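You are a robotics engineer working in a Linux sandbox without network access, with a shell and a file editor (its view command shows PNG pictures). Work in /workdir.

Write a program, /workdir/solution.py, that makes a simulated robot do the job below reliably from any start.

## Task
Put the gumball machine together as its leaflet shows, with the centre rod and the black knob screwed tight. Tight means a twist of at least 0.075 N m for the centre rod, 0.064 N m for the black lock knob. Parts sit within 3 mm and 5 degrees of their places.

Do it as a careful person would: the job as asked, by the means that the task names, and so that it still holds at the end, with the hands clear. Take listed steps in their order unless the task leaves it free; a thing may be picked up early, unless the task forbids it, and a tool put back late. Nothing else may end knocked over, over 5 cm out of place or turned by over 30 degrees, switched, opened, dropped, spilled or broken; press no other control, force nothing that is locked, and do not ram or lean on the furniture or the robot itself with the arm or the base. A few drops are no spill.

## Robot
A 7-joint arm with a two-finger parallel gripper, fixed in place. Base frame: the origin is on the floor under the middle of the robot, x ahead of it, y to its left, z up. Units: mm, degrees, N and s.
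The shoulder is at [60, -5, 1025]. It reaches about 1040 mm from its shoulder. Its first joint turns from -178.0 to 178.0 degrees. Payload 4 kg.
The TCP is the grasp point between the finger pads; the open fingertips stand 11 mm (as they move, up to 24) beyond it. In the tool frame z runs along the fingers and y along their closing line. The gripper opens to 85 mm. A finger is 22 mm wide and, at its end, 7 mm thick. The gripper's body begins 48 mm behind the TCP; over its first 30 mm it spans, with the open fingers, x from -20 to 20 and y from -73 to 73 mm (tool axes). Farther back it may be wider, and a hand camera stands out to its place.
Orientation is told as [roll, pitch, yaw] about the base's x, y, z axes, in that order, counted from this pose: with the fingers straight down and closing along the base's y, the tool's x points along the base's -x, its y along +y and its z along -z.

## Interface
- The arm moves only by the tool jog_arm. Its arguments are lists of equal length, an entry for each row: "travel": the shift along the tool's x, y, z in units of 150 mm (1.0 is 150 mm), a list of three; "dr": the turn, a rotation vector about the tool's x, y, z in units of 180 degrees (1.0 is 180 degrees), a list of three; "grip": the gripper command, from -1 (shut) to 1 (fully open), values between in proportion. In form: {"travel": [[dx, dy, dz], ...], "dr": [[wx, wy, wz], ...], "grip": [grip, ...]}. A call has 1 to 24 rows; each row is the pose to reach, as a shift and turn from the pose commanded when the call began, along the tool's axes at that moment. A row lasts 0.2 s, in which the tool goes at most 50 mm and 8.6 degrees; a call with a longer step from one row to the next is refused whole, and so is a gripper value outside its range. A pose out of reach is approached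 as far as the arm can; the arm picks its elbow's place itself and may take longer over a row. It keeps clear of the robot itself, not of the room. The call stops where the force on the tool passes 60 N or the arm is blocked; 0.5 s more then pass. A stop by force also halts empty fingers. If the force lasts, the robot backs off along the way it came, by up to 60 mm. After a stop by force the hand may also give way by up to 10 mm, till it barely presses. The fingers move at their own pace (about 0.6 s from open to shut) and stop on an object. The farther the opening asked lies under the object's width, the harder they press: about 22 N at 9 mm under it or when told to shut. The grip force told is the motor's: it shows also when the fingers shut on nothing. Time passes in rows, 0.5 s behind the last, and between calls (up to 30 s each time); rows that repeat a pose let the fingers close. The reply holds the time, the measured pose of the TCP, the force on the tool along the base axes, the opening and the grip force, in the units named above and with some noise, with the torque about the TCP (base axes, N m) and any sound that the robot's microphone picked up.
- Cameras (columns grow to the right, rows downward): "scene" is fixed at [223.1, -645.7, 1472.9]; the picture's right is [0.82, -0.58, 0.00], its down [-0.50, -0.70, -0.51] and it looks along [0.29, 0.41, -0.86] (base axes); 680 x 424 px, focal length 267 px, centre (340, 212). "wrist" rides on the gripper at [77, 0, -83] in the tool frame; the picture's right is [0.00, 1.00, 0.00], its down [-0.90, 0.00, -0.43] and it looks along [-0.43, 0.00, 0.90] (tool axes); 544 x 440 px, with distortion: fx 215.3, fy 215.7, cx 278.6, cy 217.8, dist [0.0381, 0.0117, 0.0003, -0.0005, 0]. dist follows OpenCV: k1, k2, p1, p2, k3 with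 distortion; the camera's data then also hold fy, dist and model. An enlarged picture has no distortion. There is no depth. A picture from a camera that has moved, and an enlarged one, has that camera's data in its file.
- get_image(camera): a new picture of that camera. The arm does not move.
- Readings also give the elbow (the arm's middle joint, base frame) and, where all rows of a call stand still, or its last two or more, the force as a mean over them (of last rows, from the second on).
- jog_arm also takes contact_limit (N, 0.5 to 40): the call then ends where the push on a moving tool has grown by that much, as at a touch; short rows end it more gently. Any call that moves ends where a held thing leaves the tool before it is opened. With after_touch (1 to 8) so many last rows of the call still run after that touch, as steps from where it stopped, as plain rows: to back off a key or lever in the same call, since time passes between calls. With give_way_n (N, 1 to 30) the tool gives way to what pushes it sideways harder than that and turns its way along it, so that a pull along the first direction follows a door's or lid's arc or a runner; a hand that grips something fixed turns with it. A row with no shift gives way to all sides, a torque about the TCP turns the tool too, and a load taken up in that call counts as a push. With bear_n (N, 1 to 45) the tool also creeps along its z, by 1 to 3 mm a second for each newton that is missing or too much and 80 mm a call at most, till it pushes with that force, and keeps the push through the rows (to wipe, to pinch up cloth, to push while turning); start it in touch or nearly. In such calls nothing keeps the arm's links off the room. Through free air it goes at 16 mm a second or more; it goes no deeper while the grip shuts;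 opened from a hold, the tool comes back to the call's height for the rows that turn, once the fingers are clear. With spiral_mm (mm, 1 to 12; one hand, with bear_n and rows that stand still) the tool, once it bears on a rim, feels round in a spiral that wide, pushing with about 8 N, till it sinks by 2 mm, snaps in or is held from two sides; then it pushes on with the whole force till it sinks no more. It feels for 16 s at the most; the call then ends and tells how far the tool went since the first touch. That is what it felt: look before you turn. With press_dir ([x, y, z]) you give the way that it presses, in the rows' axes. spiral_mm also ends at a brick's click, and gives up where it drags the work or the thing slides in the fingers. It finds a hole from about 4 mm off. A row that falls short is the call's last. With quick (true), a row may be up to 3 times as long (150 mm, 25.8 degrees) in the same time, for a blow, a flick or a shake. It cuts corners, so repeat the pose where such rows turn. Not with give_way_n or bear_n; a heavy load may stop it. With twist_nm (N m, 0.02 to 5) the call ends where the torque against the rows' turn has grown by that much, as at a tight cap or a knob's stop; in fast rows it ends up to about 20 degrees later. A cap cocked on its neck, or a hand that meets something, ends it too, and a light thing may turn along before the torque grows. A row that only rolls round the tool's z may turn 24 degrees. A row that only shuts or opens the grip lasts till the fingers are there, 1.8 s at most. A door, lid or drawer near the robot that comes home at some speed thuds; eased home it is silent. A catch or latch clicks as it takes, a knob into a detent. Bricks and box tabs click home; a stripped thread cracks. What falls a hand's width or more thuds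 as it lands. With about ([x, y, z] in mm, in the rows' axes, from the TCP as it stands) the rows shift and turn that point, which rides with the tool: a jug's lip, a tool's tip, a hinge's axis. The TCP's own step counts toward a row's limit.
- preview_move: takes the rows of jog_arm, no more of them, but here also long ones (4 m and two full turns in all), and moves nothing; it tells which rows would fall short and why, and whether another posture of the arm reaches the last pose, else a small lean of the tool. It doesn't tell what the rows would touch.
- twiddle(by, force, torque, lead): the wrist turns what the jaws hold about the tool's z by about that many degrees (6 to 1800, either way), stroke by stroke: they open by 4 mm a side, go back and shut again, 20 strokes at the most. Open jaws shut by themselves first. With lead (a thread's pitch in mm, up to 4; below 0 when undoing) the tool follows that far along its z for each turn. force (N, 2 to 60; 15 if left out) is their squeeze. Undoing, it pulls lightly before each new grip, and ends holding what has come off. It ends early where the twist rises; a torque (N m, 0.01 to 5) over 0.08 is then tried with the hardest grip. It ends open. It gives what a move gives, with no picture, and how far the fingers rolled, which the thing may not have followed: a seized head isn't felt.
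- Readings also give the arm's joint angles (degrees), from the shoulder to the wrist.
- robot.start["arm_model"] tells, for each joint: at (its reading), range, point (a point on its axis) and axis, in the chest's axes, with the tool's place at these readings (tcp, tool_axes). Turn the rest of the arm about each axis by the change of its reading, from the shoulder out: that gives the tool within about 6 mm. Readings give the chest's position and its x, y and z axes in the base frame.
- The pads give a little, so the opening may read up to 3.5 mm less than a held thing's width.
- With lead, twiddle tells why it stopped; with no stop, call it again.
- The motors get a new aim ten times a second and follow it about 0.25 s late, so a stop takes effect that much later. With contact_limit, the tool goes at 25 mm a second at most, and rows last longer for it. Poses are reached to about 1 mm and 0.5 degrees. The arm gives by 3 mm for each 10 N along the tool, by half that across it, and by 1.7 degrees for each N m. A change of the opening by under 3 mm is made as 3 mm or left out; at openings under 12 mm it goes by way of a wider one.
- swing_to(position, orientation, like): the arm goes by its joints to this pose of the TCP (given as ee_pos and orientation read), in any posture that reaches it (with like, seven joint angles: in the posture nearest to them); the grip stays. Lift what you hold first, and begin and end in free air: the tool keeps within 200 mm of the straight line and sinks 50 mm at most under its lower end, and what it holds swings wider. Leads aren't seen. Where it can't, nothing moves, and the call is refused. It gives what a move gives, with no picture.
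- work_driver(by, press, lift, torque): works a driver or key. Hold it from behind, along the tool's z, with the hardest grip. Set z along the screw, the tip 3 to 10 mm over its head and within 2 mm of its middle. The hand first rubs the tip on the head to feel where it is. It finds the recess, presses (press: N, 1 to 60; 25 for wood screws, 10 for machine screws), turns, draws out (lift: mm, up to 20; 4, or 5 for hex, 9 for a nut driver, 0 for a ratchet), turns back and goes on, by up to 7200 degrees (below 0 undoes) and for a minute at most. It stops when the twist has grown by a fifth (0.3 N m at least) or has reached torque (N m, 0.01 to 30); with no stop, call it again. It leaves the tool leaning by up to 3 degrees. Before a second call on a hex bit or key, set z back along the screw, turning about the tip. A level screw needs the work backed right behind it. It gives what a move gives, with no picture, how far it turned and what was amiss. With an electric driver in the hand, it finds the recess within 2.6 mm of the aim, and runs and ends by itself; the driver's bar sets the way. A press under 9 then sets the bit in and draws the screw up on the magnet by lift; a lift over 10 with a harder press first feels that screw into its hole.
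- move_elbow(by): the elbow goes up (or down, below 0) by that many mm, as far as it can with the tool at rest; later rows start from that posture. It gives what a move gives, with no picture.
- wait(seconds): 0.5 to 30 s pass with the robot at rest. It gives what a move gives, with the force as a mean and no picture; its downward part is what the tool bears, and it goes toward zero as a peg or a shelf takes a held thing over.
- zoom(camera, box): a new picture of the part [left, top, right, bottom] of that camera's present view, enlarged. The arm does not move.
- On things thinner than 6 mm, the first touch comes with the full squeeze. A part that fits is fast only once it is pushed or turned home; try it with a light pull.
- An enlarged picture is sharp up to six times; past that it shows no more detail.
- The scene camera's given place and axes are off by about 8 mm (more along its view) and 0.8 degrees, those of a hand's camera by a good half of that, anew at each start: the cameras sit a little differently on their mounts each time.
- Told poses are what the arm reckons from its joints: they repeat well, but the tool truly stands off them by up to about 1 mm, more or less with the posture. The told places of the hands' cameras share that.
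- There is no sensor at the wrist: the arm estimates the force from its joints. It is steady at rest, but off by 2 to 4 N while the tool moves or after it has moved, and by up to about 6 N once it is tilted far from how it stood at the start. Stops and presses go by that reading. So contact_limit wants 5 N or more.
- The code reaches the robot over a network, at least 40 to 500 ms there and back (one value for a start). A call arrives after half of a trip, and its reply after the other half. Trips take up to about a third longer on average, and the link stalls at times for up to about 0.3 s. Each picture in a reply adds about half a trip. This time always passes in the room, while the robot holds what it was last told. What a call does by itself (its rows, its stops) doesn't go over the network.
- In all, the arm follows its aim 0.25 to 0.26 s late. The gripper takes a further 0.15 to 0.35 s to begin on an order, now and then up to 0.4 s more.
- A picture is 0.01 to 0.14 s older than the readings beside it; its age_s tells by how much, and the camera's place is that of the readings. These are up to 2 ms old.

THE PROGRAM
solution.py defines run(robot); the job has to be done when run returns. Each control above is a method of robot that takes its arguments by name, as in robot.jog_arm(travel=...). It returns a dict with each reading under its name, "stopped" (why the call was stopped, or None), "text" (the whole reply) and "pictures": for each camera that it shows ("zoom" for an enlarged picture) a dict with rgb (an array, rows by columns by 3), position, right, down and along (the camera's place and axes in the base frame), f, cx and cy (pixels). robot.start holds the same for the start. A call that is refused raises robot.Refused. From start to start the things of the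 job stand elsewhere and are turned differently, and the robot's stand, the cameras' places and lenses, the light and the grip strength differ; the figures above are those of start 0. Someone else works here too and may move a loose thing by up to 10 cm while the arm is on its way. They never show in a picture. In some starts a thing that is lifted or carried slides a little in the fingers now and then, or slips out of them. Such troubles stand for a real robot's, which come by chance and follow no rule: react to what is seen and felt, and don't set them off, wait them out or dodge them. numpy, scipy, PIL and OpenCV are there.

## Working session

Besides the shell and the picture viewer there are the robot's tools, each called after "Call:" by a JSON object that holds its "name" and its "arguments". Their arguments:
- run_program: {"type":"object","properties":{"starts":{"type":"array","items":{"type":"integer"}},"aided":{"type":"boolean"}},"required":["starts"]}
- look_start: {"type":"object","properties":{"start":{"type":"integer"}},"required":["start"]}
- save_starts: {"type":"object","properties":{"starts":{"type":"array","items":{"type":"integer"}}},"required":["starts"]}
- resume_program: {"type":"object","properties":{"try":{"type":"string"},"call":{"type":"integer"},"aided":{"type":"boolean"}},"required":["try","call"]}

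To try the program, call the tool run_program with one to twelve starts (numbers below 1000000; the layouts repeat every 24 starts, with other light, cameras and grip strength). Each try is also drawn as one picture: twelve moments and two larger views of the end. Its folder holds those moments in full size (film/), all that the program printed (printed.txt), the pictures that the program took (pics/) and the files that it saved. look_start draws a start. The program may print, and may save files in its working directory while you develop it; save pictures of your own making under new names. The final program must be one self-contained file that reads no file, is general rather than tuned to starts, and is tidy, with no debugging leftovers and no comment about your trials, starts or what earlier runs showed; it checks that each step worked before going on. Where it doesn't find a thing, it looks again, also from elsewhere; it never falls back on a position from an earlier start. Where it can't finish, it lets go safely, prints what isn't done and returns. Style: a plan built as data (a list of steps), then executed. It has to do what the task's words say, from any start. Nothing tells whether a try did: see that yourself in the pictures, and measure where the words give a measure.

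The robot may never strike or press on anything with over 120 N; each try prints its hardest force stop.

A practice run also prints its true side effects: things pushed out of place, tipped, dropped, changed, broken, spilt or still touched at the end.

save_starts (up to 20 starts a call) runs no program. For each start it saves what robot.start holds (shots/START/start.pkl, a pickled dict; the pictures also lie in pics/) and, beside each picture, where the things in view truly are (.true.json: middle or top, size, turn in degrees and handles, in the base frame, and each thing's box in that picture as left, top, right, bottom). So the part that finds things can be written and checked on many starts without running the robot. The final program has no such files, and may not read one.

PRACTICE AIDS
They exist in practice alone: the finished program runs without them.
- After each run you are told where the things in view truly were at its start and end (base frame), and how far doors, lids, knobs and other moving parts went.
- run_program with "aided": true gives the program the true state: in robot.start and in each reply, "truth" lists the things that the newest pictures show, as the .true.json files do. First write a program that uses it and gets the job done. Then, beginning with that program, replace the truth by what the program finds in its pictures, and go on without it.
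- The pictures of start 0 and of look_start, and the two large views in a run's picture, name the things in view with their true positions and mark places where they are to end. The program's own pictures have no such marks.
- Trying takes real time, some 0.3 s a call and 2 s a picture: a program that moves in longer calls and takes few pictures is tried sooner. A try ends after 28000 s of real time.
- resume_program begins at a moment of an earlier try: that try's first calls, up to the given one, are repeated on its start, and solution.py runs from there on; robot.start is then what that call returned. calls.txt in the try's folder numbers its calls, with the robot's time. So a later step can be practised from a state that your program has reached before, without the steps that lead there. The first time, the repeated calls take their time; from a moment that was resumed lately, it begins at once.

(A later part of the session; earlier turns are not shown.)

```bash
cd /workdir; cat src/g_plans.py
```

```text
# -------------------------------------------------------------------------------- planning

@dataclass
class Step:
    part: str
    seat: tuple             # its place in the body's frame
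    entry: float            # the height over that place at which it meets the machine
    onto: str = "body"      # the thing that it is lined up with
    twist: float = 0.0      # N m at which it counts as tight, if it is screwed on


PLAN = [
    Step("chute", (0, -48.6, 12), 82.5),
    Step("coin mechanism", (0, -48.6, 47), 47.5),
    Step("hopper", (0, 0, 95), 34),
    Step("dosing wheel", (0, 0, 99), 30),
    Step("brush plate", (0, 0, 109), 20),
    Step("centre rod", (0, 0, 119.3), 9.7, twist=0.075),
    Step("globe", (0, 0, 111.5), 135, onto="hopper"),
    Step("lid", (0, 0, 209.3), 37, onto="centre rod"),
    Step("knob", (0, 0, 236.6), 9.7, onto="centre rod", twist=0.064),
]
OVER_ENTRY = 10
CLEAR_OF_RIMS = 10
PITCH, THREAD = 1.25, 7.5


def step_for(part):
    return next(step for step in PLAN if step.part == part)


@lru_cache(maxsize=None)
def machine_shape(count):
    """The body with the parts of so many steps in their places; the glass is left out."""
    placed = [(SHAPES[step.part], step.seat) for step in PLAN[:count] if step.part != "globe"]
    placed.append((SHAPES["body"], (0, 0, 0)))
    top, others = (np.vstack([moved(shift(seat), getattr(shape, kind)) for shape, seat in placed])
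                   for kind in ("top", "others"))
    solids = np.vstack([shape.solids + (*seat, 0, 0, 0, 0, 0) for shape, seat in placed])
    hidden = Shape(solids).hides(top[:, :3], Z * 450, -0.1)
    return Shape(solids, [top[~hidden]], [top[hidden], others], period=360, disc=count > len(FRONT_PARTS), faint=0.33)


@dataclass
class Move:
    cost: float
    grasp: Grasp
    stops: list             # the poses that the part is taken to
    ghosts: list            # what must have room for it


def awkwardness(*poses):
    """How near poses come to the limits of the arm; infinite beyond them."""
    if not all(map(reachable, poses)):
        return np.inf
    return max((roll_of(pose) / 120) ** 2 + (max(length(wrist_of(pose)) - 690, 0) / 25) ** 2
               + (max(25 - posture_for(pose)[5], 0) / 10) ** 2 + (max(150 - lean_of(pose), 0) / 20) ** 2 for pose in poses)


def cheapest(moves, surcharge):
    """The move that costs least with its surcharge, which is worked out only as far as needed."""
    best = None
    for move in sorted(moves, key=lambda move: move.cost):
        if move.cost >= (best.cost if best else np.inf):
            break
        move.cost += surcharge(move)
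        if move.cost < (best.cost if best else np.inf):
            best = move
    return best


class Planner:
    """Works out how things can be moved in a room."""

    def __init__(self, room):
        self.room = room
        self.failed = []        # poses of the hand at which taking or leaving something has gone wrong

    @contextmanager
    def trying(self, pose):
        self.failed.append(pose)
        yield
        self.failed.pop()

    def has_failed(self, pose):
        return any(distance < 12 and angle < 20 for distance, angle in map(partial(gap_between, pose), self.failed))

    def movable(self):
        return [name for name in PLAINEST_FIRST
                if name in self.room.things and name not in (*self.room.machine, "centre rod")]

    def in_the_way(self, move, name):
        return [other for other in self.movable() if other != name
                and min(ghost.room_to(self.room.things[other], AMPLE) for ghost in move.ghosts) < TIGHT]

    def taking(self, name, pose, yielding=(), grasps=upright_grasps):
        """The moves that take hold of a thing at a pose, the cheapest first."""
        room, shape = self.room, SHAPES[name]
        moves = []
        for grasp in grasps(name, Thing(shape, pose)):
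            rise = grasp.rise(shape)
            cost = grasp.drawback + awkwardness(*grasp.ends(pose, rise))
            if cost < np.inf and not self.has_failed(pose @ grasp.hand):
                ghosts = grasp.ghosts(pose, rise)
                cost += room.crowding(ghosts, [name, *room.machine * int(room.on_machine(pose))], yielding)
                moves.append(Move(cost, grasp, [], ghosts))
        return sorted((move for move in moves if move.cost < np.inf), key=lambda move: move.cost)

    def leaving(self, name, takes, goals, rise, ignored, yielding=()):
        """The best move that goes on from one of some takes to one of some goals."""
        def surcharge(move):
            if self.has_failed(move.stops[0] @ move.grasp.hand):
                return np.inf
            ghosts = [*move.grasp.ghosts(move.stops[0], rise), Thing(SHAPES[name], move.stops[0])]
            move.ghosts = move.ghosts + ghosts
            return self.room.crowding(ghosts, [name, *ignored], yielding)

        return cheapest((Move(take.cost + awkwardness(*take.grasp.ends(goal, rise)), take.grasp, [goal], take.ghosts)
                         for take in takes for goal in goals
                         if not take.grasp.slanting or take.grasp.clears_ground(Thing(SHAPES[name], goal))), surcharge)

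    def seating(self, step, takes, body=None, yielding=()):
        """The best move that goes on from one of some takes to the part's seat."""
        body = self.room.things["body"].pose if body is None else body
        seats = [body @ standing(step.seat, spin) for spin in range(0, 360, SHAPES[step.part].period or 15)]
        return self.leaving(step.part, [take for take in takes if take.grasp.seats], seats,
                            step.entry + OVER_ENTRY, self.room.machine, yielding)

    def fetching(self, step, yielding):
        """The best move that takes a part from where it lies to its seat."""
        pose = self.room.things[step.part].pose
        grasps = slanting_grasps if step.part == "centre rod" and lean_of(pose) > 15 else upright_grasps
        return self.seating(step, self.taking(step.part, pose, yielding, grasps), yielding=yielding)

    def spots(self, name, keep_clear, size):
        """Poses on bare ground at which a part has room and is easy to take, the best first."""
        room, shape = self.room, SHAPES[name]
        others = [*room.others(name, *TRAYS), *keep_clear]
        bare = room.bare - size
        places, bare = room.ground[bare > 2], bare[bare > 2]
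        gaps = KDTree(np.vstack([other.points for other in others])).query(places + Z * shape.centre[2])[0]
        costs = (length(places - place_of(room.things["body"].pose)) / 150 + abs(reach_to(places) - 580) / 60
                 - np.minimum(bare, 15) / 5 - np.minimum(gaps - size, 50) / 8)
        places = places[np.argsort(costs)]
        while len(places):
            pose = standing(places[0], bearing(places[0] - SHOULDER) - 90) @ shift(-shape.centre * (1, 1, 0))
            if all(Thing(shape, pose).room_to(other, 6) > 5 for other in others):
                yield pose
            places = places[length(places - places[0]) > 15]

    def parking(self, name, takes, keep_clear=()):
        """A move that goes on from one of some takes to a free spot, from which the part can be seated."""
        shape = SHAPES[name]
        for limit, spot in product((3.5, np.inf), islice(self.spots(name, keep_clear, shape.high[0]), 40 * bool(takes))):
            for yaws in ([0], [-40, 40], [-80, 80]) if shape.period == 360 else [range(0, 360, 30)]:
                goals = [turn(Z * yaw, apply(spot, shape.centre)) @ spot for yaw in yaws]
                move = self.leaving(name, takes[:12], goals, HOVER + shape.high[2], ())
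                if move and move.cost < takes[0].cost + limit and any(
                        take.grasp.seats and take.cost < limit for take in self.taking(name, move.stops[0])):
                    return move
        return None

    def righting(self, name, takes, keep_clear=()):
        """A move that leaves a fallen part standing on a free spot.

        Where the hand cannot tilt that far, and for the rod, which cannot stand, the part is laid
        down crosswise to the arm, where the next grasp can do it.
        """
        shape, options = SHAPES[name], []
        for take, lean in product(takes, (*range(0, 50, 6), 90)):
            part = Thing(shape, leaning_in(take.grasp, lean))
            stands = name != "centre rod" and shape.rights_itself(part.pose)
            if (stands or lean == 90) and take.grasp.clears_ground(part):
                options.append((take.cost + lean / 4 + (take.grasp.tilt(part.pose) / 35) ** 2, take, part, stands))
        options.sort(key=lambda option: option[0])
        for limit, spot in product((5, np.inf), islice(self.spots(name, keep_clear, 0.9 * shape.radius), 15)):
            centre = apply(spot, shape.centre * (1, 1, 0))
            for _, take, part, stands in options[:12]:
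                rest = shift(centre - [*part.middle[:2], part.bottom]) @ part.pose
                goals = [turn(Z * yaw, centre) @ rest for yaw in range(0, 360, 20)]
                goals = [goal for goal in goals if stands or 80 < angle_between(goal[:3, 2], centre - SHOULDER) < 125]
                move = self.leaving(name, [take], goals, take.grasp.rise(shape), ())
                if move and move.cost < take.cost + limit and (stands or self.can_right(name, move.stops[0])):
                    return move
        return None

    def can_right(self, name, pose):
        return any(take.grasp.clears_ground(Thing(SHAPES[name], leaning_in(take.grasp, 6)))
                   for take in self.taking(name, pose, (), slanting_grasps))

    def setting_aside(self, name, keep_clear):
        """The best move that takes a part from where it lies to a free spot."""
        pose = self.room.things[name].pose
        return (self.parking(name, self.taking(name, pose), keep_clear)
                or self.righting(name, self.taking(name, pose, (), slanting_grasps), keep_clear))

    def workability(self, body):
        """What the first and the last step cost with the body at a pose."""
        cost = 0.0
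        for step in (PLAN[-1], PLAN[0]):
            takes = [Move(grasp.drawback, grasp, [], []) for grasp in GRASPS[step.part][:3]]
            move = self.seating(step, takes, body, self.movable())
            if move is None:
                return np.inf
            cost += move.cost - 9 * len(self.in_the_way(move, step.part))
        return cost

    def shoving(self):
        """The best move that slides and turns the body to where it can be worked on."""
        room = self.room
        body = room.things["body"]
        takes = self.taking("body", body.pose, self.movable())

        def sweep(start, offset, spin):
            shares = np.linspace(0, 1, int(max(length(offset) / 15, abs(spin) / 9)) + 2)
            return [shift(offset * share) @ start @ turn(Z * spin * share) for share in shares]

        def surcharge(move):
            slid, goal = move.stops
            poses = sweep(body.pose, place_of(slid - body.pose), 0)
            cost = room.crowding([Thing(body.shape, pose) for pose in (goal, slid)], [*room.machine, *self.movable()])
            cost += self.workability(goal) if cost < np.inf else 0
            if cost == np.inf:
                return cost
            spin = wrap(yaw_of(goal) - yaw_of(slid))
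            turning = sweep(slid, 0 * Z, spin)
            if room.crowding([Thing(body.shape, pose) for pose in turning], [*room.machine, *self.movable()]) > 2:
                turning = [raised(pose, CLEAR_OF_RIMS) for pose in turning]
                cost += 3 + max(reach_to(place_of(slid)) - 590, 0) / 5
            move.stops = [slid, *turning, goal]
            move.grasp = min((take.grasp for take in takes),
                             key=lambda grasp: awkwardness(*(pose @ grasp.hand for pose in (body.pose, *turning[::3], goal))))
            move.ghosts = [Thing(body.shape, pose) for pose in poses[1:] + turning]
            move.ghosts += [Thing(hand_shape(30), pose @ move.grasp.hand) for pose in poses + turning]
            return cost + room.crowding(move.ghosts, room.machine, self.movable())

        moves = []
        for offset in np.mgrid[-130:131:10, -130:131:10, 0:1].reshape(3, -1).T if takes else ():
            slid = shift(offset) @ body.pose
            square = wrap(bearing(place_of(slid) - SHOULDER) - 90 - yaw_of(slid))
            for spin in {0, *(15 * round(wrap(square + aside) / 15) for aside in range(-45, 46, 15))}:
                cost = length(offset) / 40 + abs(spin) / 120 + abs(wrap(spin - square)) / 60
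                moves.append(Move(cost, None, [slid, slid @ turn(Z * spin)], []))
        return cheapest(moves, surcharge)
```

```bash
cd /workdir; cat src/h_looking.py src/i_handling.py
```

```text
# --------------------------------------------------------------------------------- looking

@dataclass
class Load(Thing):
    """A part in the fingers; its pose is in the hand's frame."""
    name: str
    grasp: Grasp
    doubts: int = 0         # how often in a row the camera has not made it out


class Looker:
    """Takes the hand about the room and keeps track of where things are."""

    def __init__(self, robot):
        self.arm = Arm(robot)
        self.room = Room()
        self.load = None

    def movers(self):
        hand = Thing(hand_shape(round(self.arm.opening)), np.eye(4))
        return [hand, self.load] if self.load else [hand]

    def travel(self, *goals):
        """Goes to the first of some poses that can be reached without touching anything."""
        if length(place_of(goals[0] - self.arm.pose)) > 50:
            self.straighten()
        self.go_to(goals)

    def go_to(self, goals):
        for goal in goals:
            if reachable(goal) and self.room.clearance(self.movers(), goal, 16) > 0:
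                route = self.room.route(self.arm.pose, goal, self.movers())
                if route:
                    return self.arm.move(*route, stride=25 if self.load else 40)
        raise Setback("no free way was found")

    def straighten(self, anyway=False):
        """Brings the arm back to its elbow-up posture; a wrist that has folded over is swung back, high up."""
        arm = self.arm
        if anyway or arm.folded_over():
            say("STRAIGHTEN", arm.joints)  # DEV
            self.go_to([drawn_in(raised(arm.pose, self.room.table + height - arm.pose[2, 3])) for height in (400, 340)])
            arm.swing(home(bearing(place_of(arm.pose) - SHOULDER)))
        arm.raise_elbow()

    def get_clear(self, room=6):
        """Brings the hand up until it has room, and its joints off their ends; tells whether nothing held it back."""
        arm = self.arm
        for _ in range(12):
            if all(self.room.clearance(self.movers(), pose, room) >= room for pose in (arm.pose, *arm.unwinding())):
                break
            if arm.feel(drawn_in(raised(arm.pose, 15)), 5, limit=12):
                return False
        arm.unwind()
        if abs(arm.joints[4]) > 165:
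            self.straighten(anyway=True)
        return True

    def held(self):
        return self.load and Thing(self.load.shape, self.arm.pose @ self.load.pose)

    def view(self, point, width):
        view = self.arm.view(point, width)
        view.load = self.held()
        return view

    def look(self, point, width, distance, aside=0, tilt=8, slant=0):
        """Takes the camera over a point, or as near as there is room for, and pictures its surroundings."""
        facing = bearing(point - SHOULDER) + aside
        self.travel(*(self.arm.vantage(point, distance + farther, facing + spin, tilt, slant)
                      for farther in (0, 30, 60, 100, 150, 200) for spin in (0, 40, -40)))
        return self.view(point, width)

    def look_twice(self, thing, width, aside=0):
        """Pictures a thing from the left and from the right, the nearer side first."""
        side = np.sign(np.cross(thing.middle - SHOULDER, place_of(self.arm.pose) - thing.middle)[2]) or 1
        return [self.look(thing.middle, width, 200, aside, 15, slant) for slant in (22 * side, -22 * side)]

    def body_guesses(self):
        """Where the body was last seen, where the scene camera seems to show it, and other places in its view."""
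        if "body" in self.room.things:
            yield place_of(self.room.things["body"].pose)
        rest = shift(Z * self.room.table)
        for _ in range(2):
            picture = self.arm.robot.get_image(camera="scene")["pictures"]["scene"]
            scene = View(picture, camera_pose(picture))
            yield from (place_of(pose) for _, pose in scan(SHAPES["body"], rest, scene, count=2))
        for place in scene.onto_level(scene.size * [(0.5, 0.5), (0.35, 0.5), (0.65, 0.5), (0.5, 0.3)], rest[2, 3]):
            if 350 < reach_to(place) < 900:
                yield place

    def find_body(self):
        shape = SHAPES["body"]
        for place in self.body_guesses():
            if "body" not in self.room.things:
                self.arm.swing(home(bearing(place - SHOULDER)))
            view = self.look(place + Z * 94, 330, 300)
            found = max((fit(shape, pose, [view], (10, 10, 30, 0, 0, 6)) for _, pose in scan(shape, shift(place), view)),
                        key=lambda found: found.support)
            log("body", "body", found, found.pose, view)  # DEV
            if found.support > shape.faint:
                self.room.things["body"] = Thing(shape, found.pose)
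                return
        raise Setback("the body was not found")

    def calibrate(self):
        """Measures the body, the table's height and the camera's place on the hand together."""
        body, arm = self.room.things["body"], self.arm
        views = [self.look(apply(body.pose, Z * 100), 150, distance, aside, tilt) for distance, aside, tilt in
                 ((200, 0, 0), (200, -95, 0), (210, -55, 35), (230, 0, 30), (210, 55, 35), (200, 95, 0))]
        poses = [fit(body.shape, body.pose, [view], (12, 12, 12, 0, 0, 4), give=(12, 12, 12, 1, 1, 4)).pose
                 for view in views]
        front = max((0, 90, 180, 270), key=lambda yaw: sum(judge(body.shape, pose @ turn(Z * yaw), [view]).support
                                                           for pose, view in zip(poses, views)))
        poses = [pose @ turn(Z * front) for pose in poses]
        poses[0] = standing(place_of(poses[0]), yaw_of(poses[0]))
        mount = arm.mount
        for _ in range(2):
            mount, pose, error = calibrate(body.shape, poses, views, mount)
            fits = [fit(body.shape, pose, [view], (1.5, 1.5, 1.5, 0, 0, 1)) for view in views]
            poses = [found.pose for found in fits]
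        say("calibrated", error, np.array([found.support * 100 for found in fits]))  # DEV
        if error > 1.2 or min(found.support for found in fits) < 0.3:
            raise Setback("the pictures of the body do not agree")
        arm.mount, body.pose, self.room.table = mount, pose, pose[2, 3]

    def find_furnishings(self):
        centre = place_of(self.room.things["body"].pose)
        outward = toward(bearing(centre - SHOULDER))
        for aside in (0, 40, -40):
            missing = [name for name in FURNISHINGS if name not in self.room.things]
            views = [self.look(centre + outward * out, 2000, 420, aside, tilt)
                     for out, tilt in ((60, 28), (-60, 12)) if missing]
            for name in missing:
                self.room.locate(name, views)

    def overviews(self):
        """Sets of views that cover the trays and what lies between them, and then more of the table."""
        trays = self.room.trays()
        if len(trays) == 2:
            along = trays[0].pose[:3, 1]
            spots = [tray.middle + along * step for tray in trays for step in (-75, 75)]
            spots += [np.mean(spots, 0) + along * step for step in (-130, 130)]
            yield [self.look(spot, 320, 330) for spot in sorted(spots, key=lambda spot: bearing(spot - SHOULDER))]
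        outward = bearing(self.room.things["body"].middle - SHOULDER)
        floor = np.array([*SHOULDER[:2], self.room.table])
        for angle in (0, -20, 20, -40, 40):
            yield [self.look(floor + toward(outward + angle) * out, 320, 330, 25, 15) for out in (420, 590, 760)]

    def survey(self, names):
        """Searches the table for parts until all are found."""
        room = self.room
        for round_, views in enumerate(self.overviews()):
            names = [name for name in names if not room.locate(name, views)]
            if round_ == 0:
                room.map_ground(views)
                for name in set(TRAYS) & set(room.things):
                    room.things[name].pose = room.refit(name, room.things[name].pose, views, 2).pose
            if not names:
                return
        raise Missing(f"not found: {', '.join(names)}")

    def sight(self, name, views, spread):
        """Measures a part anew; tells whether it is still there, which a single view need not show as clearly."""
        thing = self.room.things[name]
        found = self.room.refit(name, thing.pose, views, spread)
        log("sight", name, found, thing.pose, *views, blinds=self.room.blinds(name))  # DEV
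        if found.support < thing.shape.faint * (1 if len(views) > 1 else 0.8):
            self.room.lose(name)
            return False
        thing.pose = found.pose
        return True

    def likely_places(self, name):
        """Where to look for a lost part: on the machine, around its last place, and wherever it seems to stand."""
        def standing_in(views):
            return [room.things.pop(name).middle * (1, 1, 0) + Z * room.table] if room.locate(name, views) else []

        def around(distance, step):
            places = [near + toward(angle) * distance for angle in range(0, 360, step)]
            return [place for place in places if 330 < reach_to(place) < 900]

        room = self.room
        near = room.lost[name] * (1, 1, 0) + Z * room.table
        seat = place_of(room.seat(step_for(name)))
        if length((seat - near)[:2]) < 70:
            yield seat
        yield from standing_in([self.look(near, 380, 340, 0, 12, slant) for slant in (15, -15)])
        yield near
        yield from around(130, 60)
        for views in self.overviews():
            yield from standing_in(views)
        yield from around(250, 30)

    def search_at(self, name, place):
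        """Looks closely for a part at a place, and again where it seems to be; tells whether it was found."""
        shape, level = SHAPES[name], place[2]
        for _ in range(3):
            views = [self.look(place, 165 + shape.radius, 195 + shape.radius, 0, 12, slant) for slant in (0, 25, -25)]
            found = self.room.fit_fallen(name, views, level)
            log("fallen", name, found or Fit(shift(place), 0, 0, 0), shift(place - shape.centre), *views, blinds=self.room.blinds(name))  # DEV
            if not found or found.support < shape.faint:
                return False
            part = Thing(shape, found.pose)
            if length((part.middle - place)[:2]) < 45:
                break
            place = part.middle
        if lean_of(part.pose) < 3.5:
            part.pose = standing(part.middle, yaw_of(part.pose)) @ shift(-shape.centre)
        if found.support > shape.sure and found.seen > 0.5:
            self.room.things[name] = part
            say("SHOW found", name, part.middle, "lean", lean_of(part.pose))  # DEV
        return name in self.room.things

    def find(self, name):
        """Makes sure where a part is, and how it lies."""
        part = self.room.things.get(name)
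        if part and self.sight(name, self.look_twice(part, part.shape.radius + 120), 6):
            return
        for place in self.likely_places(name):
            try:
                if self.search_at(name, place):
                    return
            except Setback:
                self.get_clear()
        raise Missing(f"the {name} was not found")

    def measure_machine(self):
        """Measures the machine from three sides; tells whether it is near its known place."""
        room = self.room
        shape, known = machine_shape(len(room.machine) - 1), room.things["body"].pose
        blinds = room.blinds(*room.machine)
        views = [self.look(apply(known, shape.centre), 2 * shape.radius, shape.high[2] / 2 + 190, aside, tilt)
                 for aside, tilt in ((-60, 28), (0, 15), (60, 28))]
        pose = best_turned(shape, known, views, 4, blinds)
        fits = [fit(shape, pose @ turn(Z * yaw), views, (5, 5, 0, 0, 0, 4), blinds) for yaw in range(0, 360, 90)]
        found = max(fits, key=lambda found: found.support)
        say("fronts", np.array([each.support * 100 for each in fits]))  # DEV
        log("machine", len(room.machine) - 1, found, known, *views, blinds=blinds)  # DEV
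        if found.support > shape.faint:
            room.move_machine(found.pose)
        return found.support > shape.faint

    def find_machine(self):
        """Searches around its known place for the machine."""
        room = self.room
        shape = machine_shape(len(room.machine) - 1)
        for distance, aside in ((240, 0), (320, 40), (320, -40)):
            known = room.things["body"].pose
            view = self.look(apply(known, Z * shape.high[2]), distance + 100, distance, aside)
            found = max((fit(shape, pose, [view], (6, 6, 0, 0, 0, 6))
                         for _, pose in scan(shape, known, view, room.others(*room.machine, *TRAYS))),
                        key=lambda found: found.support)
            log("seek", len(room.machine) - 1, found, known, view)  # DEV
            if found.support > 0.8 * shape.faint:
                room.move_machine(found.pose)
                if self.measure_machine():
                    return
        raise Setback("the machine was not found")

    def check_machine(self):
        if not self.measure_machine():
            self.find_machine()


# -------------------------------------------------------------------------------- handling

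class Handler(Looker):
    """Takes hold of things and puts them down."""

    def __init__(self, robot):
        super().__init__(robot)
        self.planner = Planner(self.room)
        self.misses = 0         # how often in a row the machine did not show clearly from over it

    def close_view(self, thing):
        return self.view(thing.middle, 1.25 * thing.shape.radius + 93)

    def take(self, name, grasp):
        """Closes the fingers on a thing, after a last look at it."""
        arm, thing = self.arm, self.room.things[name]
        rise = grasp.rise(thing.shape)
        arm.open_to(grasp.opening)
        self.travel(grasp.over(thing.pose, rise))
        if name == "body":
            self.line_up("body", Z * 129, 20)
        elif not self.sight(name, [self.close_view(thing)], 3):
            raise Setback(f"the {name} is not where it was")
        goal = thing.pose @ grasp.hand
        arm.trim(grasp.over(thing.pose, rise - HOVER + 6))
        blocked = arm.feel(goal, 3) and place_of(arm.pose - goal) @ thing.pose[:3, :3] @ grasp.way > 1.5
        if not blocked:
            arm.open_to(0)
        say("closed", arm.opening - grasp.width, "off", place_of(arm.pose) - place_of(goal), blocked)  # DEV
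        if blocked or abs(arm.opening - grasp.width) > 3:
            arm.open_to(grasp.opening)
            arm.feel(grasp.over(thing.pose, rise), 5, limit=15)
            raise Setback(f"the fingers did not get hold of the {name}")

    def hold(self, name, grasp):
        with self.planner.trying(self.room.things[name].pose @ grasp.hand):
            self.take(name, grasp)
        part = self.room.things.pop(name)
        self.load = Load(part.shape, inverse(self.arm.pose) @ part.pose, name, grasp)

    def pick(self, name, grasp):
        self.hold(name, grasp)
        if self.room.on_machine(self.held().pose):
            self.lift_off(step_for(name))
        else:
            self.arm.move(raised(self.arm.pose, 30), stride=6)
        self.check_load()

    def lift_off(self, step):
        """Takes the held part back off the machine, without lifting the machine."""
        arm, start = self.arm, self.arm.pose
        for _ in range(4 * bool(step.twist)):
            arm.twiddle(by=-1080, force=40, lead=-PITCH)
            if arm.holds:
                break
            arm.unwind()
        arm.open_to(0)
        top = self.room.seat(step)[2, 3] + step.entry + OVER_ENTRY
        if arm.feel(raised(arm.pose, max(top - self.held().pose[2, 3], 10)), 3, limit=10) and arm.holds:
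            arm.move(shift(place_of(start - arm.pose)) @ arm.pose, stride=3)
            self.let_go()
            raise Setback(f"the {step.part} is stuck")
        if step.twist:
            arm.unwind()

    def check_load(self):
        """Measures how the part sits in the fingers."""
        arm, load, part = self.arm, self.load, self.held()
        view = self.close_view(part)
        spin = 3 * bool(load.shape.period)
        for spread in ((3, 1.5, 3, 2, 4, spin), (10, 2, 15, 4, 15, 2 * spin)):
            found = fit(load.shape, part.pose, [view], spread, self.room.blinds(), axes=arm.pose @ shift(Z * 18),
                        give=(3, 3, 3, 0.3, 0.3, 0.3), trust=1.15)
            log("held", load.name, found, part.pose, view, blinds=self.room.blinds())  # DEV
            if found.support > load.shape.faint + 0.05:
                break
        if not arm.holds or found.support < 0.85 * load.shape.faint:
            load.doubts += 1
            raise Setback(f"the {load.name} is not in the fingers as it was")
        load.pose, load.doubts = inverse(arm.pose) @ found.pose, 0

    def let_go(self):
        arm, load, part = self.arm, self.load, self.held()
        self.room.things[load.name] = part
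        self.load = None
        arm.open_to(load.grasp.opening)
        way = part.pose[:3, :3] @ load.grasp.way
        clear = shift(way * (load.grasp.rise(load.shape) - HOVER + 4)) @ arm.pose
        arm.move(clear, drawn_in(raised(clear, HOVER)), stride=10)

    def put_down(self, spot):
        load = self.load

        def over(height):
            return raised(spot @ inverse(load.pose), height)

        with self.planner.trying(over(0)):
            self.travel(over(40 if load.doubts else 25))
        if not load.doubts:
            self.check_load()
            self.arm.trim(over(20))
        self.arm.feel(over(-1.5), 2)
        self.let_go()
        if load.doubts or lean_of(spot) > 10:
            self.room.lose(load.name)

    def present_hold(self):
        return [Move(0.0, replace(self.load.grasp, hand=inverse(self.load.pose)), [], [])]

    def set_aside(self, name, keep_clear=()):
        """Puts a part, from the table or from the fingers, where it is out of the way and easy to take."""
        planner = self.planner
        if self.load:
            move = (planner.righting if self.load.grasp.slanting else planner.parking)(name, self.present_hold(), keep_clear)
        else:
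            self.find(name)
            move = planner.setting_aside(name, keep_clear)
        if move is None:
            planner.failed.clear()
            raise Setback(f"the {name} cannot be set aside")
        say("aside", name, place_of(move.stops[0]), move.grasp.seats, "lean", lean_of(move.stops[0]), "w", move.grasp.width, "tilts", move.grasp.tilt(self.held().pose if self.load else self.room.things[name].pose), move.grasp.tilt(move.stops[0]), "cost", move.cost)  # DEV
        if not self.load:
            self.pick(name, move.grasp)
        self.put_down(move.stops[0])
        self.find(name)

    def shove_body(self, move):
        """Slides the body by its post, with a part of its weight taken up, and turns it just off the table."""
        arm, room = self.arm, self.room
        with self.planner.trying(room.things["body"].pose @ move.grasp.hand):
            self.take("body", move.grasp)
        in_hand = inverse(arm.pose) @ room.things["body"].pose
        try:
            slid, *turning, goal = (stop @ inverse(in_hand) for stop in move.stops)
            arm.move(raised(arm.pose, 3), raised(slid, 3), stride=5)
            say("slid", place_of(arm.pose) - place_of(slid), arm.force)  # DEV
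            arm.move(*(raised(pose, 8) for pose in (slid, *turning)), stride=3)
            say("shoved", place_of(arm.pose @ in_hand) - place_of(move.stops[-1]), arm.force)  # DEV
        finally:
            rest = arm.pose @ in_hand
            rest = standing([*rest[:2, 3], room.table], yaw_of(rest))
            arm.move(rest @ inverse(in_hand), stride=2)
            arm.open_to(move.grasp.opening)
            room.move_machine(rest)
            arm.move(raised(arm.pose, move.grasp.rise(SHAPES["body"])), stride=10)
        self.check_machine()

    def line_up(self, name, point, reach):
        """Measures, from the edges around a point of it, how far a thing of the machine is off its known place."""
        mark, blinds = self.room.things[name], self.room.blinds(name)
        view = self.view(apply(mark.pose, point), 90 + reach)
        found = fit(mark.shape.around(point, reach), mark.pose, [view], (3, 3, 0, 0, 0, 0), blinds)
        log("mark", name, found, mark.pose, view, blinds=blinds)  # DEV
        if found.support < 0.28 - 0.06 * self.misses:
            self.misses += 1
            self.find_machine()
            raise Setback("the machine was not seen where it was")
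        self.misses = 0
        return place_of(found.pose) - place_of(mark.pose)

    def write_off(self):
        """Notes that the load has left the fingers; over the machine it may well stand in its place."""
        room, name, part = self.room, self.load.name, self.held()
        room.things[name], self.load = part, None
        if room.on_machine(part.pose):
            step = step_for(name)
            part.pose = standing(place_of(room.seat(step)) + Z * THREAD * bool(step.twist), yaw_of(part.pose))
        else:
            room.lose(name)

    def recover(self, room):
        """Finds out whether the fingers still hold their load, and gets the hand clear, without a load that is stuck."""
        if self.load:
            self.arm.open_to(0)
            if not self.arm.holds:
                self.write_off()
        start = self.arm.pose
        if not self.get_clear(room) and self.load and self.room.on_machine(self.held().pose):
            self.arm.move(start, stride=3)
            self.let_go()
```

```bash
cd /workdir; cat src/j_assembly.py dev/tail.py dev/drops.py
```

```text
# -------------------------------------------------------------------------------- assembly

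ATTEMPTS = 12
NUDGES = ((0, 0), (0, -1.2), (1.2, 0), (-1.2, 0), (0, 1.2))


class Assembler(Handler):
    """Carries out the steps of the plan."""

    def measure_body(self):
        self.find_body()
        self.calibrate()

    def find_parts(self):
        self.find_furnishings()
        self.survey([name for name in PLAINEST_FIRST if name not in self.room.things])
        for name in ("centre rod", "globe"):
            self.find(name)

    def take_stock(self, wanted=None):
        """Sets aside a load that is of no use, and looks for what has got lost."""
        if self.load and (self.load.name != wanted or self.load.doubts > 1):
            self.set_aside(self.load.name)
        for name in PLAINEST_FIRST:
            if name not in self.room.things and not self.load:
                self.find(name)

    def station_body(self):
        """Sees to it that the body stands where all of its seats can be reached."""
        self.take_stock()
        planner, body = self.planner, self.room.things["body"]
        say("workability", planner.workability(body.pose))  # DEV
        for _ in range(10 * (planner.workability(body.pose) > 7)):
            move = planner.shoving()
            if move is None or planner.workability(body.pose) < planner.workability(move.stops[-1]) + 1:
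                break
            say("shove", move.cost, place_of(move.stops[-1] - body.pose), yaw_of(move.stops[-1]), move.stops[1][2, 3] - self.room.table)  # DEV
            if not self.make_way(move, "body"):
                self.shove_body(move)
        if planner.workability(body.pose) == np.inf:
            raise Setback("there is no room to work on the body")

    def make_way(self, move, name):
        """Sets aside a part that is in the way of a move; tells whether there was one."""
        blockers = self.planner.in_the_way(move, name)
        if blockers:
            self.set_aside(blockers[0], move.ghosts)
        return bool(blockers)

    def fetch(self, step):
        """Picks up a step's part in a way in which it can be seated."""
        for _ in range(6):
            move = self.planner.fetching(step, self.planner.movable())
            if move is None:
                self.set_aside(step.part)
            elif not self.make_way(move, step.part):
                say("grasp", move.cost, "roll", roll_of(move.ghosts[0].pose), "tilt", 180 - lean_of(move.grasp.hand))  # DEV
                return self.pick(step.part, move.grasp)
        raise Setback(f"there is no way to take the {step.part}")

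    def approach(self, step):
        """Brings the part over its seat; gives the seat's pose as it is seen from there."""
        load, things = self.load, self.room.things
        move = self.planner.seating(step, self.present_hold())
        if move is None:
            self.set_aside(step.part)
            raise Setback(f"the {step.part} cannot be seated as it is held")
        seat, mark = move.stops[0], things[step.onto]
        if step.part in FRONT_PARTS:
            mouth, reach = np.array(step.seat) + Z * step.entry, 45
        else:
            mouth, reach = Z * mark.shape.high[2], 60 if step.onto == "hopper" else 20
            seat[:2, 3] = apply(mark.pose, mouth)[:2]
        over = raised(seat @ inverse(load.pose), step.entry + OVER_ENTRY)
        back = toward(facing_of(over)) * -(load.shape.high[0] + 12) * (step.part != "globe")
        self.travel(*(shift(back * share + Z * up) @ over for share in (1, 0.5) for up in (0, 25)), over)
        seat = shift(self.line_up(step.onto, mouth, reach)) @ seat
        self.travel(raised(seat @ inverse(load.pose), step.entry + OVER_ENTRY - 3))
        self.check_load()
        return seat

    def lower(self, step, seat):
        """Lowers the part into its seat, or until its thread holds it, feeling about if it catches."""
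        arm, front = self.arm, step.part in FRONT_PARTS

        def over(height):
            funnel = Y * -1.3 * (front and height > step.entry - 4)
            offset = np.array([*nudge, 0]) * (height > step.entry - 4) + funnel + Z * height
            return seat @ shift(offset) @ inverse(self.load.pose)

        def height():
            return self.held().pose[2, 3] - seat[2, 3]

        for nudge in NUDGES:
            arm.trim(over(step.entry + 3))
            for level, stride in ((step.entry - 3, 1.2), (step.entry - 9, 1.5), (4, 4), (-2, 1.2)):
                if level < height() and arm.feel(over(level), stride):
                    break
            say("down to", height(), "force", arm.force)  # DEV
            if not front:
                self.check_load()
            rest = inverse(seat) @ self.held().pose
            aside, spin = length(rest[:2, 3]), abs(wrap(yaw_of(rest), self.load.shape.period or 1))
            if (height() < step.entry - 0.8 and aside < 2) if step.twist else (height() < 2 and (front or spin < 2.5)):
                return
            lowest = arm.pose
            if arm.feel(raised(lowest, step.entry + 6 - height()), 2, limit=10) and arm.holds:
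                say("SHOW held back", arm.force)  # DEV
                return arm.move(lowest, stride=2)
            self.check_load()
        raise Setback(f"the {step.part} catches")

    def square_up(self, step):
        """Takes a new hold, along its axis, of a part that stands on its thread."""
        if self.load:
            self.let_go()
        part = self.room.things[step.part]
        part.pose = standing(place_of(part.pose))
        takes = [take for take in self.planner.taking(step.part, part.pose) if take.grasp.seats]
        if not takes:
            raise Setback(f"the {step.part} cannot be taken along its axis")
        self.hold(step.part, takes[0].grasp)

    def screw(self, step):
        """Turns the part to twice the twist that is asked for, and checks that this took the whole thread."""
        if not self.load or lean_of(self.load.pose) < 175 or length(self.load.pose[:2, 3]) > 3:
            self.square_up(step)
        seat = self.room.seat(step)
        left, tight = min(self.held().pose[2, 3] - seat[2, 3], THREAD), False
        for _ in range(6):
            if not tight and left > -3:
                angle, tight = self.arm.twiddle(by=1080, force=15, torque=2 * step.twist, lead=PITCH)
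                left -= angle / 360 * PITCH
        say("screwed", tight, left, self.arm.joints)  # DEV
        self.arm.unwind()
        if not tight or left > 2.5:
            self.lift_off(step)
            raise Setback(f"the {step.part} did not come tight in its place")
        self.load.pose = inverse(self.arm.pose) @ seat
        self.let_go()

    def sits_right(self, step):
        """Whether the part rests in its place or, if it is to be screwed on, anywhere on its thread."""
        part = self.room.things[step.part]
        rest = inverse(self.room.seat(step)) @ part.pose
        off = apply(rest, part.shape.centre) - part.shape.centre
        off[2] -= np.clip(off[2], 0, THREAD * bool(step.twist))
        if length(off) < 20: say("rests", off, lean_of(rest), wrap(yaw_of(rest), part.shape.period or 1))  # DEV
        return length(off) < 3.2 and max(lean_of(rest), abs(wrap(yaw_of(rest), part.shape.period or 1))) < 4.5

    def inspect(self, step):
        """Makes sure that the part rests in its place."""
        part = self.room.things[step.part]
        aside = np.clip(roll_of(self.arm.pose), -90, 90) * (step.part in FRONT_PARTS)
        for _ in range(2):
            if not self.sight(step.part, self.look_twice(part, part.shape.radius + 100, aside), 2):
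                break
            if self.sits_right(step):
                return
            self.check_machine()
        raise Setback(f"the {step.part} does not sit right")

    def assemble(self, step):
        """Puts a part in its place; one that is screwed on is checked by feel, any other by sight."""
        say("==", step.part)  # DEV
        self.take_stock(step.part)
        if not self.load:
            if "hopper" not in self.room.machine:
                self.station_body()
            self.find(step.part)
            if not self.sits_right(step):
                self.fetch(step)
        if self.load:
            self.lower(step, self.approach(step))
        if step.twist:
            self.screw(step)
        elif self.load:
            self.let_go()
            self.inspect(step)
        self.room.machine.append(step.part)

    def withdraw(self):
        """Puts down what is still held, and takes the hand well away."""
        if self.load and not self.persist(partial(self.set_aside, self.load.name)) and self.load:
            self.arm.feel(raised(self.arm.pose, self.room.table - self.held().bottom), 4)
            self.let_go()
        self.travel(home(bearing(place_of(self.arm.pose) - SHOULDER)))

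    def persist(self, action):
        """Does something, and tries again after a setback; tells whether it was done."""
        used = 0
        while used < ATTEMPTS:
            try:
                if used:
                    self.recover(room=3 + 3 * used)
                action()
                return True
            except (Setback, self.arm.robot.Refused) as setback:
                say("SETBACK", setback)  # DEV
                print(f"Setback: {setback}.")
                used += getattr(setback, "attempts", 1)
        return False


def run(robot):
    assembler = Assembler(robot)
    plan = [("measure the body", assembler.measure_body),
            ("find the parts", assembler.find_parts),
            ("make room around the body", assembler.station_body),
            *((f"fit the {step.part}", partial(assembler.assemble, step)) for step in PLAN)]
    while plan and assembler.persist(plan[0][1]):
        plan.pop(0)
    assembler.persist(assembler.withdraw)
    print("Not done: " + "; ".join(name for name, _ in plan) + "." if plan else "The machine is put together.")


import pickle, time, traceback
np.set_printoptions(suppress=True, precision=1, linewidth=170)
_LOG, _STATE, _CALLS, _OUT = [], {}, [0], open('log.txt', 'w')
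_T0 = time.time()
def say(*a):
    words = [f"[{_CALLS[0]}]", *[round(float(x), 1) if isinstance(x, (float, np.floating)) else x for x in a]]
    print(*words, file=_OUT, flush=True)
    if str(a[0]).split()[0] in ("STOP", "SOUND", "SHOW", "REACH", "STRAIGHTEN"): print(" ".join(map(str, words))[:90])
def _key(shape): return [k for k, s in SHAPES.items() if s is shape][0]
def _shape(name): return SHAPES[name] if name in SHAPES else machine_shape(name)
def log(kind, name, found, before, *views, blinds=()):
    c = _shape(name).centre
    say(kind, str(name)[:5], f"sup {found.support:.2f} seen {found.seen:.2f} d", apply(found.pose, c) - apply(before, c), "rot", rotation_of(found.pose @ inverse(before)))
    for view in views:
        _LOG.append(dict(call=_CALLS[0], kind=kind, name=name, pose=found.pose, before=before, support=found.support, png=cv2.imencode('.png', view.rgb)[1], lens=view.lens, camera=view.camera, tool=view.tool, opening=view.opening,
                     blinds=[(_key(b[0]), b[1], b[2]) for b in blinds] + ([(_key(view.load.shape), view.load.pose, 1.0)] if view.load and view.load.shape is not _shape(name) and not view.load.shape.ball else [])))
class _Counted:
    def __init__(self, robot): self._r = robot; self.start = robot.start; self.Refused = robot.Refused
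    def __getattr__(self, k):
        f = getattr(self._r, k)
        def call(**kw):
            _CALLS[0] += 1
            if time.time() - _T0 > 4200: raise RuntimeError("dev time cap")
            r = f(**kw)
            if k in ("move_elbow", "swing_to"): say(k, np.round(r["joint angles"]).astype(int))
            if k == "twiddle": say("twiddle", r["fingers rolled"], r["stopped"], r["ee_pos"][2], r["opening"], r["gripper_force"], [l for l in r["text"].split("\n") if ":" not in l[:18]])
            elif r.get("stopped"): say("STOP" if "contact_limit" not in kw or not ("touch" in r["stopped"] or "as much as was asked" in r["stopped"]) else "touch", k, r["stopped"][:60], "F", r["force"], "J", np.round(r["joint angles"]).astype(int))
            if k == "jog_arm" and "out of reach" in r["text"]: say("REACH", np.round(r["joint angles"]).astype(int), r["ee_pos"], r["orientation"], [l[:400] for l in r["text"].split("\n") if "out of reach" in l])
            extra = [l for l in r["text"].split("\n") if "sound" in l or "heard" in l]
            if extra: say("SOUND", extra)
            return r
        return call
_run = run
def run(robot):
    t = time.time()
    try:
        _run(_Counted(robot))
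        print("FINISHED")
    except Exception:
        print(traceback.format_exc()[-200:]); traceback.print_exc(file=_OUT)
    pickle.dump(dict(log=_LOG, **_STATE), open('log.pkl', 'wb'))
    print('real', round(time.time() - t), 'cpu', round(time.process_time()), 'MB', __import__('resource').getrusage(0).ru_maxrss // 1024)
def keep(job):
    _STATE.setdefault('states', {})[_CALLS[0]] = dict(mount=job.arm.mount, lens=job.arm.lens, grip=job.arm.grip, table=job.room.table, machine=list(job.room.machine), ground=job.room.ground, bare=job.room.bare, lost=dict(job.room.lost),
        things={k: t.pose.copy() for k, t in job.room.things.items()}, load=job.load and (job.load.name, job.load.pose.copy(), dict(vars(job.load.grasp))))
def restore(robot, run, call):
    s = pickle.load(open(f'/workdir/runs/{run}/log.pkl', 'rb'))['states'][call]
    robot.start = dict(robot.start, pictures=dict(wrist=s['lens']))
    job = Assembler(robot); _CALLS[0] = call
    job.arm.mount, job.arm.grip, job.room.table, job.room.machine, job.room.lost = (s[k] for k in ("mount", "grip", "table", "machine", "lost"))
    job.room.ground, job.room.bare = s.get("ground", job.room.ground), s.get("bare", job.room.bare)
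    job.room.things = {k: Thing(SHAPES[k], p) for k, p in s['things'].items()}
    job.load = s['load'] and Load(SHAPES[s['load'][0]], s['load'][1], s['load'][0], GRASPS[s['load'][0]][s['load'][2]] if isinstance(s['load'][2], int) else Grasp(**s['load'][2]))
    return job
def _kept(name):
    f = getattr(Assembler, name)
    def g(self, *a, **k):
        keep(self); say("state", name)
        return f(self, *a, **k)
    setattr(Assembler, name, g)
for _n in ('assemble', 'station_body', 'approach', 'recover'): _kept(_n)
def _go(job):
    if len(job.room.machine) == 1 and not job.load: job.persist(job.station_body)
    for step in PLAN[len(job.room.machine) - 1:]:
        if not job.persist(partial(job.assemble, step)): print("NOT DONE"); break
    job.persist(job.withdraw)
DROPPED = ("centre rod", "knob")
_approach, _dropped = Assembler.approach, set()
def _dropping(job, step):
    arm, room = job.arm, job.room
    rng = np.random.default_rng(int(abs(arm.mount[0, 3]) * 1000) + PLAN.index(step))
    if step.part not in _dropped and step.part in DROPPED:
        _dropped.add(step.part)
        real = arm.robot.jog_arm
        def once(travel, dr, grip, **kw):
            del arm.robot.jog_arm
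            k = min(int(rng.integers(2, 7)), len(grip) - 1)
            real_rows = min(k + 4, len(grip))
            arm.read(real(travel=travel[:real_rows], dr=dr[:real_rows], grip=[g if i < k - 2 else 2 * (arm.opening + 10) / 85.2 - 1 for i, g in enumerate(grip[:real_rows])], **kw))
            raise Setback(f"DROP {step.part}")
        arm.robot.jog_arm = once
    return _approach(job, step)
Assembler.approach = _dropping
```

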